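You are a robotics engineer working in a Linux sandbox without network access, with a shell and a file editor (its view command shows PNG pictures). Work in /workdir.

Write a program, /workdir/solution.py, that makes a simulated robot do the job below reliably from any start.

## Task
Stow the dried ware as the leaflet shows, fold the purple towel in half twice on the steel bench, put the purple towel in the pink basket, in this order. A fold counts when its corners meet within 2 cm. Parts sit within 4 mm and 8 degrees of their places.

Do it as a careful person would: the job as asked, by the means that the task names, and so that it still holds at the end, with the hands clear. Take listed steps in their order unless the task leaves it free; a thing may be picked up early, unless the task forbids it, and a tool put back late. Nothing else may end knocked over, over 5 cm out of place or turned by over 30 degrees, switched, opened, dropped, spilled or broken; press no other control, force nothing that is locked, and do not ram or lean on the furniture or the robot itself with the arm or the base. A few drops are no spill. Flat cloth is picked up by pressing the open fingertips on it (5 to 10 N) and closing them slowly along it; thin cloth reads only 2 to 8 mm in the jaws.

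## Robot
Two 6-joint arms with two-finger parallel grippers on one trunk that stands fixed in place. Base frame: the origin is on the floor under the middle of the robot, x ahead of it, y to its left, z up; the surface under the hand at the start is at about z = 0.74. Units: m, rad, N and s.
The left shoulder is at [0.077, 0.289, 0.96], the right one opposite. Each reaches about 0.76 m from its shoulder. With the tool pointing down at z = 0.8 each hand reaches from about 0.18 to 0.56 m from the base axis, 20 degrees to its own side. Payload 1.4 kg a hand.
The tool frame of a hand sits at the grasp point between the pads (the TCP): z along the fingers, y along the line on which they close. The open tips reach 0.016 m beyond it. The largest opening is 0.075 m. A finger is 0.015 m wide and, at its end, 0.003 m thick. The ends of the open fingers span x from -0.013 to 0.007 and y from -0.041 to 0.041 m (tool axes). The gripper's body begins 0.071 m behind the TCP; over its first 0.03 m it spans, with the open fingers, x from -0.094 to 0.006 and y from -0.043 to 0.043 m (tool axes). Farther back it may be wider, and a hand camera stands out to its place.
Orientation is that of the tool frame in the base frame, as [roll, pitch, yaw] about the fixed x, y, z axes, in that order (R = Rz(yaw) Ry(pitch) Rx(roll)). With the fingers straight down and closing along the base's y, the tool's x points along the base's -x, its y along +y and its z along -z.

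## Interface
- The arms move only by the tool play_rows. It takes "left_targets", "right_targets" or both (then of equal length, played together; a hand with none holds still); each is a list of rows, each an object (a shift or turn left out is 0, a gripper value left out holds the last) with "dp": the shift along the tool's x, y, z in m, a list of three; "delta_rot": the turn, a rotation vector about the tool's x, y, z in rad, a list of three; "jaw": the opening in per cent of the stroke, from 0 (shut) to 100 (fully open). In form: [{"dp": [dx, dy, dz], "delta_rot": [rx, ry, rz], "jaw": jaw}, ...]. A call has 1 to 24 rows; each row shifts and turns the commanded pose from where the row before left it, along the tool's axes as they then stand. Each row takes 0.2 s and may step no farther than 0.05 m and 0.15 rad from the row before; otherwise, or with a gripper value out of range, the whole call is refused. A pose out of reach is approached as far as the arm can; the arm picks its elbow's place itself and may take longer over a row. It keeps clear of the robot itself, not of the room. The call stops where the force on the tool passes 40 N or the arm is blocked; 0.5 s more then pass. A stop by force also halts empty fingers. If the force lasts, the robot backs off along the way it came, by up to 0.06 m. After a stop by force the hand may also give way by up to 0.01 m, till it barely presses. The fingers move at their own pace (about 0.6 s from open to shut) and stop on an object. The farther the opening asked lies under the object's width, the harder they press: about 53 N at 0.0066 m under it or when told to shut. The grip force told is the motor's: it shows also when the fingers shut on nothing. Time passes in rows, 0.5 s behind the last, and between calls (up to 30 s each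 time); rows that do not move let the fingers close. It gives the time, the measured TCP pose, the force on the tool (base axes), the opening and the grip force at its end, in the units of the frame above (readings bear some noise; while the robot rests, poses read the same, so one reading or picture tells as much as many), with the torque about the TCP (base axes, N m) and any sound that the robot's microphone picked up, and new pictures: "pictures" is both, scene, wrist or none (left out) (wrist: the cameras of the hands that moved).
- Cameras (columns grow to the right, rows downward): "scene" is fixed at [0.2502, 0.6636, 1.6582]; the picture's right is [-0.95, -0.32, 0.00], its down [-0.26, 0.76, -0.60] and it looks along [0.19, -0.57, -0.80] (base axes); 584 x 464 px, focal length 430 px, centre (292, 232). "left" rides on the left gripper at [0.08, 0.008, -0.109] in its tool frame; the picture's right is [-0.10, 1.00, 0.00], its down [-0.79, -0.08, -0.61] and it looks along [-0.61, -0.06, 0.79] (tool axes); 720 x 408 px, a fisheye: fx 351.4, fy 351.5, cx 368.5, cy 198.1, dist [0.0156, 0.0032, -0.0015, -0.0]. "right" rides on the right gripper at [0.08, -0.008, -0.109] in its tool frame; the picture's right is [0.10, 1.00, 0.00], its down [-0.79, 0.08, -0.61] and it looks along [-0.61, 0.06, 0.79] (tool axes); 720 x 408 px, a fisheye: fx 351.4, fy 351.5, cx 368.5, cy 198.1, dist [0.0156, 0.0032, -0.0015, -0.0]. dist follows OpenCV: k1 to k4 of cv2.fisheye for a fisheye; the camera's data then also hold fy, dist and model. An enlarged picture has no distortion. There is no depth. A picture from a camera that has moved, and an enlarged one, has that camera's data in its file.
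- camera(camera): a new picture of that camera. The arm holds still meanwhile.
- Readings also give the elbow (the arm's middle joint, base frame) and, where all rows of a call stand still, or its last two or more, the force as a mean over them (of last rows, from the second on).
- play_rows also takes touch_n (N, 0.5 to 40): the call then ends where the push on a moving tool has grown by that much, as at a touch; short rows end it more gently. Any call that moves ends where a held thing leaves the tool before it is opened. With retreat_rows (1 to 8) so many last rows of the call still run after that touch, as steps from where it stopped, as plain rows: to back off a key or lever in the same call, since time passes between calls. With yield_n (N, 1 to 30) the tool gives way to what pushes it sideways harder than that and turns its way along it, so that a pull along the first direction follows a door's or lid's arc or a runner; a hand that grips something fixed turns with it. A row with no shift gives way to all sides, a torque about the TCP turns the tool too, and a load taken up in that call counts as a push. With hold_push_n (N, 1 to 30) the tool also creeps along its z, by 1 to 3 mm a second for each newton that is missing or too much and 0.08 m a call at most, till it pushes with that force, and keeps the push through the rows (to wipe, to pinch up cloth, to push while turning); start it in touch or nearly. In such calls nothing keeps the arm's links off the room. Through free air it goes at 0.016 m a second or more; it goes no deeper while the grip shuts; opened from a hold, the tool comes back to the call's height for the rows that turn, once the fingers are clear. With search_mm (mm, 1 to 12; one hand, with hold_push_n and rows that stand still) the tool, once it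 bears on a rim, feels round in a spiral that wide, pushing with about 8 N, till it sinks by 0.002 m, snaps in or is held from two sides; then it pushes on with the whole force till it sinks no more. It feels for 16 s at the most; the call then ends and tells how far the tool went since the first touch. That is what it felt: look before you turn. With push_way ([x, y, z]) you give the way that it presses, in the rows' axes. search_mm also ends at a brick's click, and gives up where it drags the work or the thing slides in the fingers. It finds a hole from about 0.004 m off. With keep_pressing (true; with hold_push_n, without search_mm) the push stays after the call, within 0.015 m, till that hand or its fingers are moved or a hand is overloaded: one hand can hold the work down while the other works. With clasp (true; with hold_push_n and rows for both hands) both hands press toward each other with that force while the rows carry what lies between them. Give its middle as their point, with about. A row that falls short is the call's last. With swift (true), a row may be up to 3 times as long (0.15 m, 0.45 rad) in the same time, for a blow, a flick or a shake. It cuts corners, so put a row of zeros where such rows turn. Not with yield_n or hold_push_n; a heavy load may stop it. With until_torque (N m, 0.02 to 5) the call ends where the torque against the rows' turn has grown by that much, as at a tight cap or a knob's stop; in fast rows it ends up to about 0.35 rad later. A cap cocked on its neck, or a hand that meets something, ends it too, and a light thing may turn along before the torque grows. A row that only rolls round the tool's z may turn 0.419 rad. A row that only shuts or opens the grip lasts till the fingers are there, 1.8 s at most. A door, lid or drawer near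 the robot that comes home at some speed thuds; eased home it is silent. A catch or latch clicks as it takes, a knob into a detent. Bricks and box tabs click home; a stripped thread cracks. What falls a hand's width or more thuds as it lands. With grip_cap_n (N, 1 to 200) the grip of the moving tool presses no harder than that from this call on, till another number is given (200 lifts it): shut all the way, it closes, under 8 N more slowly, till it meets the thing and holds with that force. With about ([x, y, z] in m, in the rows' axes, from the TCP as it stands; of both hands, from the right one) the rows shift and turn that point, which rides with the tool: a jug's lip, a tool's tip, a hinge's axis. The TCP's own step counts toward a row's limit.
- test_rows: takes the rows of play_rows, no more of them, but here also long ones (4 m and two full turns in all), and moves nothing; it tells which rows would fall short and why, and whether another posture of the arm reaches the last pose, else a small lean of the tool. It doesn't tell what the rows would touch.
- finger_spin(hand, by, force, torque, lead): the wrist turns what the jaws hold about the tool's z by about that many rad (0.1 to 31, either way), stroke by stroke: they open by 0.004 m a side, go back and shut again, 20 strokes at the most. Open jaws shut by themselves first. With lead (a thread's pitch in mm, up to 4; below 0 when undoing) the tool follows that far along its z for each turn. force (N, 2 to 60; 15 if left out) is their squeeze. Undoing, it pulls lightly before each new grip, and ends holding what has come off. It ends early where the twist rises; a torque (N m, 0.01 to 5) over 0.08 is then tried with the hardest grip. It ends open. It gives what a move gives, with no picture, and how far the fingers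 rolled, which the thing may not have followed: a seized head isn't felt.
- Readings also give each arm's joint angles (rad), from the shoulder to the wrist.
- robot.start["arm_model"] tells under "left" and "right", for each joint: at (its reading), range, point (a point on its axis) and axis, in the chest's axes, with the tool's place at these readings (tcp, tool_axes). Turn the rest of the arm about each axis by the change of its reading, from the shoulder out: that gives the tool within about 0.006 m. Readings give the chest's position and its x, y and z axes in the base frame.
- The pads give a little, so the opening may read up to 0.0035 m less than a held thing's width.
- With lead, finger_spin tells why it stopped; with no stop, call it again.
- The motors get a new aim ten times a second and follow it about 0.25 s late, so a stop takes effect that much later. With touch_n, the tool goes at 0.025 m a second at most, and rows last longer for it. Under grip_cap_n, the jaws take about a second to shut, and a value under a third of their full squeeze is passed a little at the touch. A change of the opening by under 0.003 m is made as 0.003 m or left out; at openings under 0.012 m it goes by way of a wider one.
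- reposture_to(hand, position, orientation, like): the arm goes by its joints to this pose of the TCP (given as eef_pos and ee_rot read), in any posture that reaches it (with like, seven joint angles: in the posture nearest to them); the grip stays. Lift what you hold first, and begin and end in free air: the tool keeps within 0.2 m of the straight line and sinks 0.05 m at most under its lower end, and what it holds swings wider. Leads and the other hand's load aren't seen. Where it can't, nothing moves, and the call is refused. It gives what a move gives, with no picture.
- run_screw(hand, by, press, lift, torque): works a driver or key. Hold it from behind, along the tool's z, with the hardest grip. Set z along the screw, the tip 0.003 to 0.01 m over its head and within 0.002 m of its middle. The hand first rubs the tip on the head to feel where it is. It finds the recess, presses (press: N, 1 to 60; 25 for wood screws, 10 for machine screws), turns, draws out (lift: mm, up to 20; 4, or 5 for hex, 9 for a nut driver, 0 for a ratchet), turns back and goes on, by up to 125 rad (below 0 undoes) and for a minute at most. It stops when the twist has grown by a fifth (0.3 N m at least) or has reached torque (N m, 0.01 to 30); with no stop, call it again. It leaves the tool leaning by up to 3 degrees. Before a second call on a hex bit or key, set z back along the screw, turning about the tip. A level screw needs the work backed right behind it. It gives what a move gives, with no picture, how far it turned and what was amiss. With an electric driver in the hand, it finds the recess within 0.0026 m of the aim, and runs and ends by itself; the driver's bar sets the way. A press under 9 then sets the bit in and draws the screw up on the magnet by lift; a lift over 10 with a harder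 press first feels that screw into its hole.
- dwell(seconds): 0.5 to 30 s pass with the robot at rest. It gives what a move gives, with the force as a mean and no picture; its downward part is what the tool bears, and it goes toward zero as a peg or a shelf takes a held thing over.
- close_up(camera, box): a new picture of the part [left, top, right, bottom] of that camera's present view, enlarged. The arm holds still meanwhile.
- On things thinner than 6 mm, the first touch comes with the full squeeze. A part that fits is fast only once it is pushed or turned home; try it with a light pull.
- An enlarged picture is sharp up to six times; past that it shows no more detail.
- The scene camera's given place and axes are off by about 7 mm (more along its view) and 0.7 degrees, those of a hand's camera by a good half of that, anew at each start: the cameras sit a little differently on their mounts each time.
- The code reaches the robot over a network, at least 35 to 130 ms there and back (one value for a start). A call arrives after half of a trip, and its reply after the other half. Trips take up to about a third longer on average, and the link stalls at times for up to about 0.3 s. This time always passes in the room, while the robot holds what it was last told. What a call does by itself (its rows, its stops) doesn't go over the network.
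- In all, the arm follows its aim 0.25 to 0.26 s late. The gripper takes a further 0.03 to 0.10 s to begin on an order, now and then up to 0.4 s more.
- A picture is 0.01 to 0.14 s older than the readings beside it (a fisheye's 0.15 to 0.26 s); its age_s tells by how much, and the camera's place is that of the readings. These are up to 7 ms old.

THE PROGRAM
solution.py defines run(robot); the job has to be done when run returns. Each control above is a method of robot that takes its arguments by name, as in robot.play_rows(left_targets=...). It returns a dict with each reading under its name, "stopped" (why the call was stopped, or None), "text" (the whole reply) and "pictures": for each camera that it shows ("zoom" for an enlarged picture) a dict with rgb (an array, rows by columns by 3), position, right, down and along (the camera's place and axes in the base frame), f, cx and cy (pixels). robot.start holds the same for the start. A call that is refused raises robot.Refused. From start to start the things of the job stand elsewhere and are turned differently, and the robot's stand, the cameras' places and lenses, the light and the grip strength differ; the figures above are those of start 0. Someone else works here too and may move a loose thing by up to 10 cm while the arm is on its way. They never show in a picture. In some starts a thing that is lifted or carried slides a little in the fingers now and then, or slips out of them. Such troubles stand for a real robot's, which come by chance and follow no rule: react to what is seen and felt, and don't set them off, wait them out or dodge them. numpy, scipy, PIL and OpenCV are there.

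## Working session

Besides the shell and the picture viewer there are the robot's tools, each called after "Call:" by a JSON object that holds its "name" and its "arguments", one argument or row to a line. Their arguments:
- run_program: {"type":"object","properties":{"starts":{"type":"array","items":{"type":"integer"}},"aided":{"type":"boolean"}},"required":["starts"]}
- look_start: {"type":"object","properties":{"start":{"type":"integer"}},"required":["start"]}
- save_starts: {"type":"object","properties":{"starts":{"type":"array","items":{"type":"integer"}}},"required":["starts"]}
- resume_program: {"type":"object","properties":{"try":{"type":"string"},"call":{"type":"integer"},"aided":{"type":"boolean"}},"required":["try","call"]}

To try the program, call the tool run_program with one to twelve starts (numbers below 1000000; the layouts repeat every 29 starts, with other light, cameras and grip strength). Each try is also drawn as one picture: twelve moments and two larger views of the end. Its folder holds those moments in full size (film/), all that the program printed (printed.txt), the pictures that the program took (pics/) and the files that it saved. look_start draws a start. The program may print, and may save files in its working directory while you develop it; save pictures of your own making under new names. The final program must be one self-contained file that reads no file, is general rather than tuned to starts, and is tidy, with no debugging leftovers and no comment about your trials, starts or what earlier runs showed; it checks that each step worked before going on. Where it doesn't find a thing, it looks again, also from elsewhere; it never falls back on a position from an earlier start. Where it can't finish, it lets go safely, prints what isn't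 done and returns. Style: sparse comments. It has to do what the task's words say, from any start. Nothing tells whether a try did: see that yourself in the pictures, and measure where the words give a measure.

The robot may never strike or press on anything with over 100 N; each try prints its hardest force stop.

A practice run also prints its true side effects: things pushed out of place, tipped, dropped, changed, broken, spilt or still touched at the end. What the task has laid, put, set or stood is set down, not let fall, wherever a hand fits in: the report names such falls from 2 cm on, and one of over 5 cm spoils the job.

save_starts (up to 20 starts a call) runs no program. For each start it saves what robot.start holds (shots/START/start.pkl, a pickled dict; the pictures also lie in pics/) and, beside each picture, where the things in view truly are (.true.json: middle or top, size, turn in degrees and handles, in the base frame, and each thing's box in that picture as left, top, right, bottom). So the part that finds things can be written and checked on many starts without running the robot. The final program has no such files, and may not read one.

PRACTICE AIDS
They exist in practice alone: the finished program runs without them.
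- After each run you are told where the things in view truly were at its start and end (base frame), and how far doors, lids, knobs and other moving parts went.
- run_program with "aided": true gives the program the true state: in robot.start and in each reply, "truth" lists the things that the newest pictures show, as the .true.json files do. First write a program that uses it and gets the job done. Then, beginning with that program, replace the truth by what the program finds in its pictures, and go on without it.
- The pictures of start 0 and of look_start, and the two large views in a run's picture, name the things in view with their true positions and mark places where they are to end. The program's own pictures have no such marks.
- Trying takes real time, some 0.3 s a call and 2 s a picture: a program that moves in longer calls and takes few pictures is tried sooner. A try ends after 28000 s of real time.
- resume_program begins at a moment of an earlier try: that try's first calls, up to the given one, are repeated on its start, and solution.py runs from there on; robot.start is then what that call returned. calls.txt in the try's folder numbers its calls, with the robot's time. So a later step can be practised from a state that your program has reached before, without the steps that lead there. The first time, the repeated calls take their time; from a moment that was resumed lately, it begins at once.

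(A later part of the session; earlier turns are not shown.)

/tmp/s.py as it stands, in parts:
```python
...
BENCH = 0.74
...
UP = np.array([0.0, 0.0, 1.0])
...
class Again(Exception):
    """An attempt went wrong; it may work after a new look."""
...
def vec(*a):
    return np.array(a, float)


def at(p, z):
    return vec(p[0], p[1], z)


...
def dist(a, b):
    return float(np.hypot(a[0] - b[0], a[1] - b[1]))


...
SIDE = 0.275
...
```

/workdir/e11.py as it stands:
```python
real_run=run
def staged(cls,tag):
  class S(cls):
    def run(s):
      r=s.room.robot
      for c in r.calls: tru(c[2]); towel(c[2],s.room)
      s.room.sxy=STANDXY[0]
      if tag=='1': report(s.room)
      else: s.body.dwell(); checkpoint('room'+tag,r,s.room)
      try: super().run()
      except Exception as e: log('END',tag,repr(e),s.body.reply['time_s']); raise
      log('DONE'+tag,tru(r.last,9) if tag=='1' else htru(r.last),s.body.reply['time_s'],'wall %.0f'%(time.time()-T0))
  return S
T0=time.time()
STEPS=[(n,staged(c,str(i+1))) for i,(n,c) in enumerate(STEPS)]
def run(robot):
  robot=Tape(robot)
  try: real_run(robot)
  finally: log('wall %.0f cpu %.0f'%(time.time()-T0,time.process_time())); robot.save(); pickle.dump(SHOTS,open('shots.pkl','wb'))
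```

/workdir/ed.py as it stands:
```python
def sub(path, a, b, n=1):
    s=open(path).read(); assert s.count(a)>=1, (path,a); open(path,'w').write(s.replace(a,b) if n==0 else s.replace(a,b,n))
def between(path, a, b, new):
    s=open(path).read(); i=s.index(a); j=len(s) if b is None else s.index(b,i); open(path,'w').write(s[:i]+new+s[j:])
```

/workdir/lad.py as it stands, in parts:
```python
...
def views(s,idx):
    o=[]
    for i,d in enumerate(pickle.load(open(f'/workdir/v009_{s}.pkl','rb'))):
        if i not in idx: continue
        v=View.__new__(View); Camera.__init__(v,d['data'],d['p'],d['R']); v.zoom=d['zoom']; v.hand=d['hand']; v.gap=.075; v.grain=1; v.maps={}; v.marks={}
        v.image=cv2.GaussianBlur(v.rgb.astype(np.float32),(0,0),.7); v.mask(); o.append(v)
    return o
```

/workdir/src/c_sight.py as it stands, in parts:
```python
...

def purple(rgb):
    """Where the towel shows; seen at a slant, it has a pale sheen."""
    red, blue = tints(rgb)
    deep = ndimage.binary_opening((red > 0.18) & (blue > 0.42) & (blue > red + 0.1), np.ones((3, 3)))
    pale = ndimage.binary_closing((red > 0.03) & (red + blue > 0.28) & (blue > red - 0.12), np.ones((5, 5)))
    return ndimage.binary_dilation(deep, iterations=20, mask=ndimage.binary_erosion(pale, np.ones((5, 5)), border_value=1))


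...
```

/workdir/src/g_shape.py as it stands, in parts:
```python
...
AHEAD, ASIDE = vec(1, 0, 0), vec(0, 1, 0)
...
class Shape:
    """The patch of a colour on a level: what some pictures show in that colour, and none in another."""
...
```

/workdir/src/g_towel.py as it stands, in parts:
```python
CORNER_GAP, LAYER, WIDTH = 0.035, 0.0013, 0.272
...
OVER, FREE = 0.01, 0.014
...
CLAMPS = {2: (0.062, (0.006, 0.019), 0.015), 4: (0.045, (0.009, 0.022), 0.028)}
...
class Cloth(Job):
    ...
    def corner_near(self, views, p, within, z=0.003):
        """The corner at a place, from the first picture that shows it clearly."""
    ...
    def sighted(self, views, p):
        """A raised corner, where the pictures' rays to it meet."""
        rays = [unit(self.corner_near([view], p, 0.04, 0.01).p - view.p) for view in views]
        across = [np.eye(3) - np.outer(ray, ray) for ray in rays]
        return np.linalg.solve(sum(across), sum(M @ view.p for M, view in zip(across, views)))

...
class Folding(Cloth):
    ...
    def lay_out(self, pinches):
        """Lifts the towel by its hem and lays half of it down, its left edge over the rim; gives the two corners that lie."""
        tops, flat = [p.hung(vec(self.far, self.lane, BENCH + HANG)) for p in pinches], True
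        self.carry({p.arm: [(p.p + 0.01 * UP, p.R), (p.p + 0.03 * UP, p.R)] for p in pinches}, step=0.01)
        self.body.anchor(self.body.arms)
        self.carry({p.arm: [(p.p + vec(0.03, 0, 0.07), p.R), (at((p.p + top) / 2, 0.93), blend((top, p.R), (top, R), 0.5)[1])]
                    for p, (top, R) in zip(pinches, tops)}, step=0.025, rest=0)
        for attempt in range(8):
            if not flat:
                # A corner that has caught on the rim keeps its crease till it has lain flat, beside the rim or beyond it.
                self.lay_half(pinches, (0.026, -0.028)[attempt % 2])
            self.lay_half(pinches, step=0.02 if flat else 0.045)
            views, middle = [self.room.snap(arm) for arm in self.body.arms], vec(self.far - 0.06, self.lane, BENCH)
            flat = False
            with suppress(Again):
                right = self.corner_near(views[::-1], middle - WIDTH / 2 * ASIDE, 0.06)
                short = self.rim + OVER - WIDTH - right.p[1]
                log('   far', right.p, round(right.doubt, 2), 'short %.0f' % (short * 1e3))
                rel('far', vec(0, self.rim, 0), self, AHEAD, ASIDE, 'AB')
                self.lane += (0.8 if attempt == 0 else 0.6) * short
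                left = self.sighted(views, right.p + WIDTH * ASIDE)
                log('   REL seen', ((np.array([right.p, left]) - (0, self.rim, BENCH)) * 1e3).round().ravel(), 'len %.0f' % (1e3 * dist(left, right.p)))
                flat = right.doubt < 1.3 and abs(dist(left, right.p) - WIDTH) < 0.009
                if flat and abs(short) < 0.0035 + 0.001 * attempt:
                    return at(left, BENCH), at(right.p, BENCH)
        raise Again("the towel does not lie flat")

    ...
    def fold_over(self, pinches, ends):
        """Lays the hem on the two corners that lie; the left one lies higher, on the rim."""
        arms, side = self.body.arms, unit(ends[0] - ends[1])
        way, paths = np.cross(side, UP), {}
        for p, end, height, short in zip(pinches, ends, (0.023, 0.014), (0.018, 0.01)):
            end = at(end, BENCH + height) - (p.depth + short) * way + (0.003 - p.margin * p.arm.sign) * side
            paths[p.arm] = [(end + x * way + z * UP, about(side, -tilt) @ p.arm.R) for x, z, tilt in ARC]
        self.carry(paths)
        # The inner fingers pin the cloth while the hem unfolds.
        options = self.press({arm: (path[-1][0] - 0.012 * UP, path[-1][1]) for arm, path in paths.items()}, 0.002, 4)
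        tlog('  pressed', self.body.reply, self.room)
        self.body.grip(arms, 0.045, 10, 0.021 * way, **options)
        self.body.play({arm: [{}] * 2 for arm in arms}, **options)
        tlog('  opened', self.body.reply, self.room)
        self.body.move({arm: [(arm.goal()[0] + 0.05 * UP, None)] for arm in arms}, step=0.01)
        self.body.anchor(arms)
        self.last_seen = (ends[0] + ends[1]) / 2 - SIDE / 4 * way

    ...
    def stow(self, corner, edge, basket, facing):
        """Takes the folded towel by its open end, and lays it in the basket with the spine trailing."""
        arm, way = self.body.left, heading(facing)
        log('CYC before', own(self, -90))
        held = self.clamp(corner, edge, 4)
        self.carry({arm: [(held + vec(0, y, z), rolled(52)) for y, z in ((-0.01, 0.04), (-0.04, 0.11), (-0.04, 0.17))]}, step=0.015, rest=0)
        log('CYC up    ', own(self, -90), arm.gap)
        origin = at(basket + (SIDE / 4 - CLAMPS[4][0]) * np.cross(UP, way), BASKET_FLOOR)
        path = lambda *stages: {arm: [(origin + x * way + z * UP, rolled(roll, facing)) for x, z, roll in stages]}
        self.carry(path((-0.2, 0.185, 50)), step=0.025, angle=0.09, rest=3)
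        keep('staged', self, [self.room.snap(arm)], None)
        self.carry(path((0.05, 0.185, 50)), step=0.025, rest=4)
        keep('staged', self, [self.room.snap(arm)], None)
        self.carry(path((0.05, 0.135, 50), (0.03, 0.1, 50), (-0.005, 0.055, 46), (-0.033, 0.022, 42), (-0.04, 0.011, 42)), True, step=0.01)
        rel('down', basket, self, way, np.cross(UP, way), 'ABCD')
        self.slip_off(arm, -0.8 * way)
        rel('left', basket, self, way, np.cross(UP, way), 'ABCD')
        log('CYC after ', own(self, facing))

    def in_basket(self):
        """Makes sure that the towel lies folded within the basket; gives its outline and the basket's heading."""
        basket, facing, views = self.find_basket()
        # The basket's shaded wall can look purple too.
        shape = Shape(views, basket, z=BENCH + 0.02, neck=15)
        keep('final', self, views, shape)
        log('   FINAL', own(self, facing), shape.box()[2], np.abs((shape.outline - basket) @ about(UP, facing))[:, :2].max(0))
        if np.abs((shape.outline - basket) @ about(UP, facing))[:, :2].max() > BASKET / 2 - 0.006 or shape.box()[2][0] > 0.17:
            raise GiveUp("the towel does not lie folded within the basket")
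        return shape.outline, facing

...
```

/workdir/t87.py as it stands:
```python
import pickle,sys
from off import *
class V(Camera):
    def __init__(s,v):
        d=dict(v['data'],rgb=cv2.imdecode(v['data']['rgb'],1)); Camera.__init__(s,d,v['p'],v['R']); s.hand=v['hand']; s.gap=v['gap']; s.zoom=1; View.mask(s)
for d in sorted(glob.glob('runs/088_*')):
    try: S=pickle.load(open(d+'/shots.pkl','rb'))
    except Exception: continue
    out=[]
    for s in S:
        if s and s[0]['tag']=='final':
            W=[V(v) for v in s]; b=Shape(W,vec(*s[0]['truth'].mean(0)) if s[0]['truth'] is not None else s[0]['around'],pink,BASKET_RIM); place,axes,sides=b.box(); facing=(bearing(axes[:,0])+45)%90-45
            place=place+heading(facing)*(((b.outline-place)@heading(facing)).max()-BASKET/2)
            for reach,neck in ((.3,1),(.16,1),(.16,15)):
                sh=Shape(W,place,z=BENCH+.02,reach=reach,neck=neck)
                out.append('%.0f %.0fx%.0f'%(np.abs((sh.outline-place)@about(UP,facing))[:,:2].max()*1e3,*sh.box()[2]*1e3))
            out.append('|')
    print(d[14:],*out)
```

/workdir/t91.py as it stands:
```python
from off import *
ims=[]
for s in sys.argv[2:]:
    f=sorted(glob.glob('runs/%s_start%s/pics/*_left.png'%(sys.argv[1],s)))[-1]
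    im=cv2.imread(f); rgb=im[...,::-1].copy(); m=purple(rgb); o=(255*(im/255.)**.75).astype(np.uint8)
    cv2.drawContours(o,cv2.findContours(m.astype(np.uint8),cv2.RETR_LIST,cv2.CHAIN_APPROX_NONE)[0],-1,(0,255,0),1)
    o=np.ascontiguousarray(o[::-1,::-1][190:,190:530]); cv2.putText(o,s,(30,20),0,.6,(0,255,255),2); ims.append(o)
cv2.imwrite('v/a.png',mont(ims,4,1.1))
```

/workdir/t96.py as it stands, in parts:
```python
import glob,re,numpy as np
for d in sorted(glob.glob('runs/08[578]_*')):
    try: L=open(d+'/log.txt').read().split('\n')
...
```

```bash
cd /workdir && python3 - <<'E'
from ed import *
sub('src/c_sight.py','''def purple(rgb):
    """Where the towel shows; seen at a slant, it has a pale sheen."""''','''def purple(rgb, sheen=20):
    """Where the towel shows; seen at a slant, it has a pale sheen, up to so many pixels wide."""''')
sub('src/c_sight.py',"iterations=20","iterations=sheen")
p='src/g_towel.py'
sub(p,'''        # The basket's shaded wall can look purple too.
        shape = Shape(views, basket, z=BENCH + 0.02, neck=15)
''','''        # The basket's shaded walls can look like the towel's sheen.
        shape = Shape(views, basket, lambda rgb: purple(rgb, 1), BENCH + 0.02, 15)
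''')
between(p,'''            flat = False
            with suppress(Again):
                right = self.corner_near(views[::-1]''','''        raise Again("the towel does not lie flat")''','''            flat, short = False, 0.0
            with suppress(Again):
                right = self.corner_near(views[::-1], middle - WIDTH / 2 * ASIDE, 0.06)
                short = self.rim + OVER - WIDTH - right.p[1]
                log('   far', right.p, round(right.doubt, 2), 'short %.0f' % (short * 1e3))
                rel('far', vec(0, self.rim, 0), self, AHEAD, ASIDE, 'AB')
                left = self.sighted(views, right.p + WIDTH * ASIDE)
                log('   REL seen', ((np.array([right.p, left]) - (0, self.rim, BENCH)) * 1e3).round().ravel(), 'len %.0f' % (1e3 * dist(left, right.p)))
                flat = right.doubt < 1.3 and abs(dist(left, right.p) - WIDTH) < 0.009
            if flat:
                short = max(short, self.rim + OVER - 0.0022 - left[1])
                if -0.006 < short < 0.0035 or abs(short) < 0.0025 + 0.001 * attempt:
                    return at(left, BENCH), at(right.p, BENCH)
            self.lane += (0.8 if attempt == 0 else 0.6) * short
''')
sub(p,"(0.003 - p.margin * p.arm.sign) * side","(0.004 - p.margin * p.arm.sign) * side")
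s=open('t91.py').read().replace("m=purple(rgb)","m=purple(rgb,1)"); open('t91.py','w').write(s)
s=open('t87.py').read().replace("for reach,neck in ((.3,1),(.16,1),(.16,15)):","for sheen in (20,1):").replace("z=BENCH+.02,reach=reach,neck=neck","lambda rgb:purple(rgb,sheen),BENCH+.02,15").replace("088_*","08[578]_*"); open('t87.py','w').write(s)
E
python3 t91.py 089 179 180 181 182 183 184 185 186 187 188 189 190; python3 t87.py | cut -c1-60 | paste - - 
```

```text
142 82 141x135 82 141x135 |	143
144 77 148x136 77 148x136 |	145 78 146x139 78 146x139 |
146 88 149x132 88 149x132 |	147 87 148x139 87 148x139 |
148 77 150x137 77 150x137 |	149 88 147x143 82 147x137 |
150 84 141x137 84 141x137 |	151 78 140x137 78 140x137 |
152	153 84 144x136 84 144x136 |
155 92 145x138 92 145x138 |	156 88 154x151 75 146x138 |
157 89 156x145 89 156x145 |	158 82 150x135 82 150x135 |
159 86 148x141 86 148x141 |	160 82 152x138 82 152x138 |
161 81 150x146 78 150x142 |	162 77 149x137 77 149x137 |
163 86 146x139 86 146x139 |	164 78 151x137 78 151x137 |
165 90 150x144 78 146x139 |	166 82 146x138 82 146x138 |
167 90 148x144 83 144x139 | 90 148x147 84 145x139 |	168 80 150x139 80 150x139 | 80 150x139 80 150x139 |
169 80 154x137 80 154x137 | 81 141x136 81 141x136 |	170 76 152x137 76 152x137 | 143 242x186 143 242x186 |
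171 83 147x138 83 147x138 | 84 146x140 84 146x140 |	172 80 149x137 80 149x137 | 83 138x130 83 138x130 |
173 78 153x139 78 153x139 | 77 153x137 77 153x137 |	174 80 149x136 80 149x136 | 80 147x136 80 147x136 |
175 85 151x138 85 151x138 | 86 151x138 86 151x138 |	176 82 140x134 82 140x134 | 81 148x139 81 148x139 |
177	178 76 147x139 76 147x138 | 76 138x138 76 139x134 |
```

View /workdir/v/a.png

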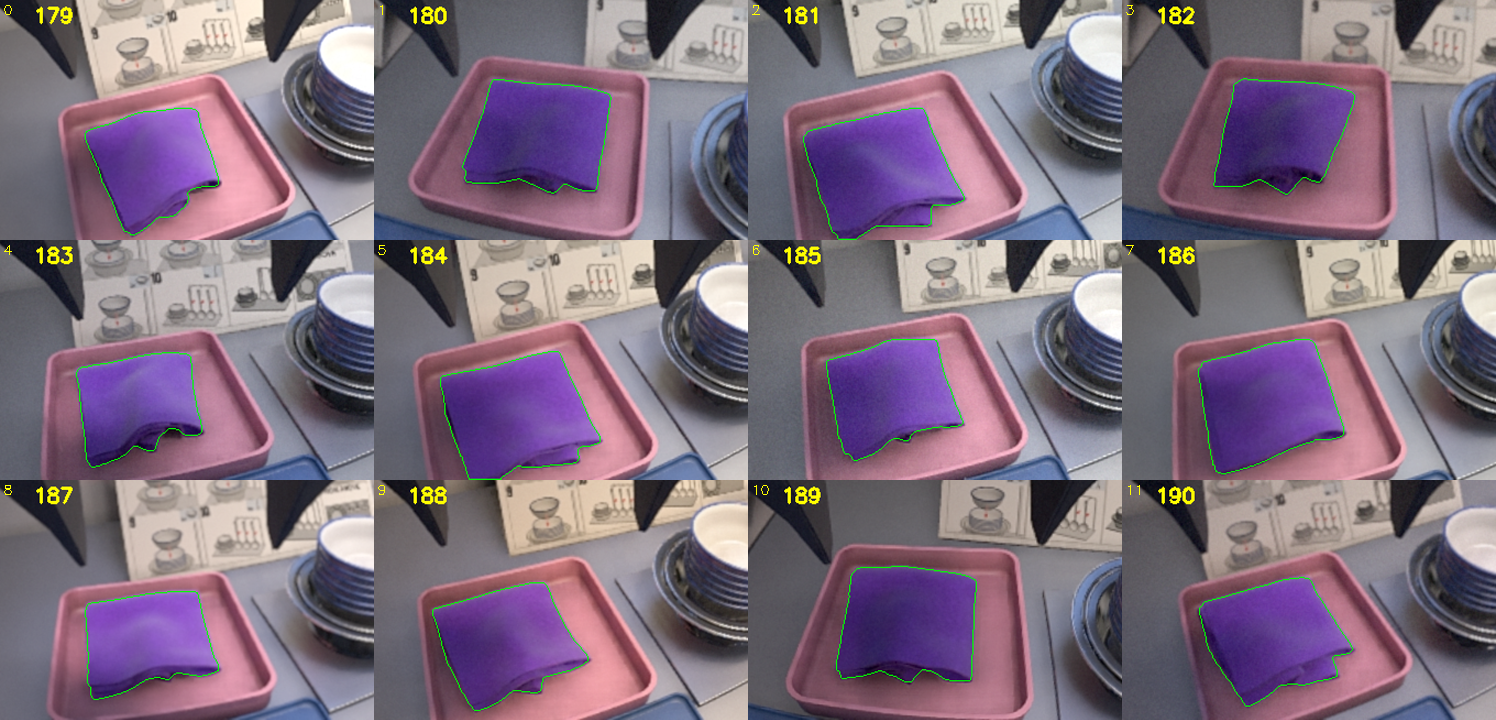

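```bash
cd /workdir && python3 - <<'E'
from ed import *
sub('src/g_towel.py',"basket + (SIDE / 4 - CLAMPS[4][0]) * np.cross(UP, way)","basket + 0.015 * np.cross(UP, way)")
E
python3 strip.py /tmp/s.py; ./mk.sh e11.py; du -sh runs; df -h /workdir | tail -1
```

```text
undefined set() unused set() 2466 lines, longest 140
12G	runs
/dev/vda        252G   14G   68G  17% /
```

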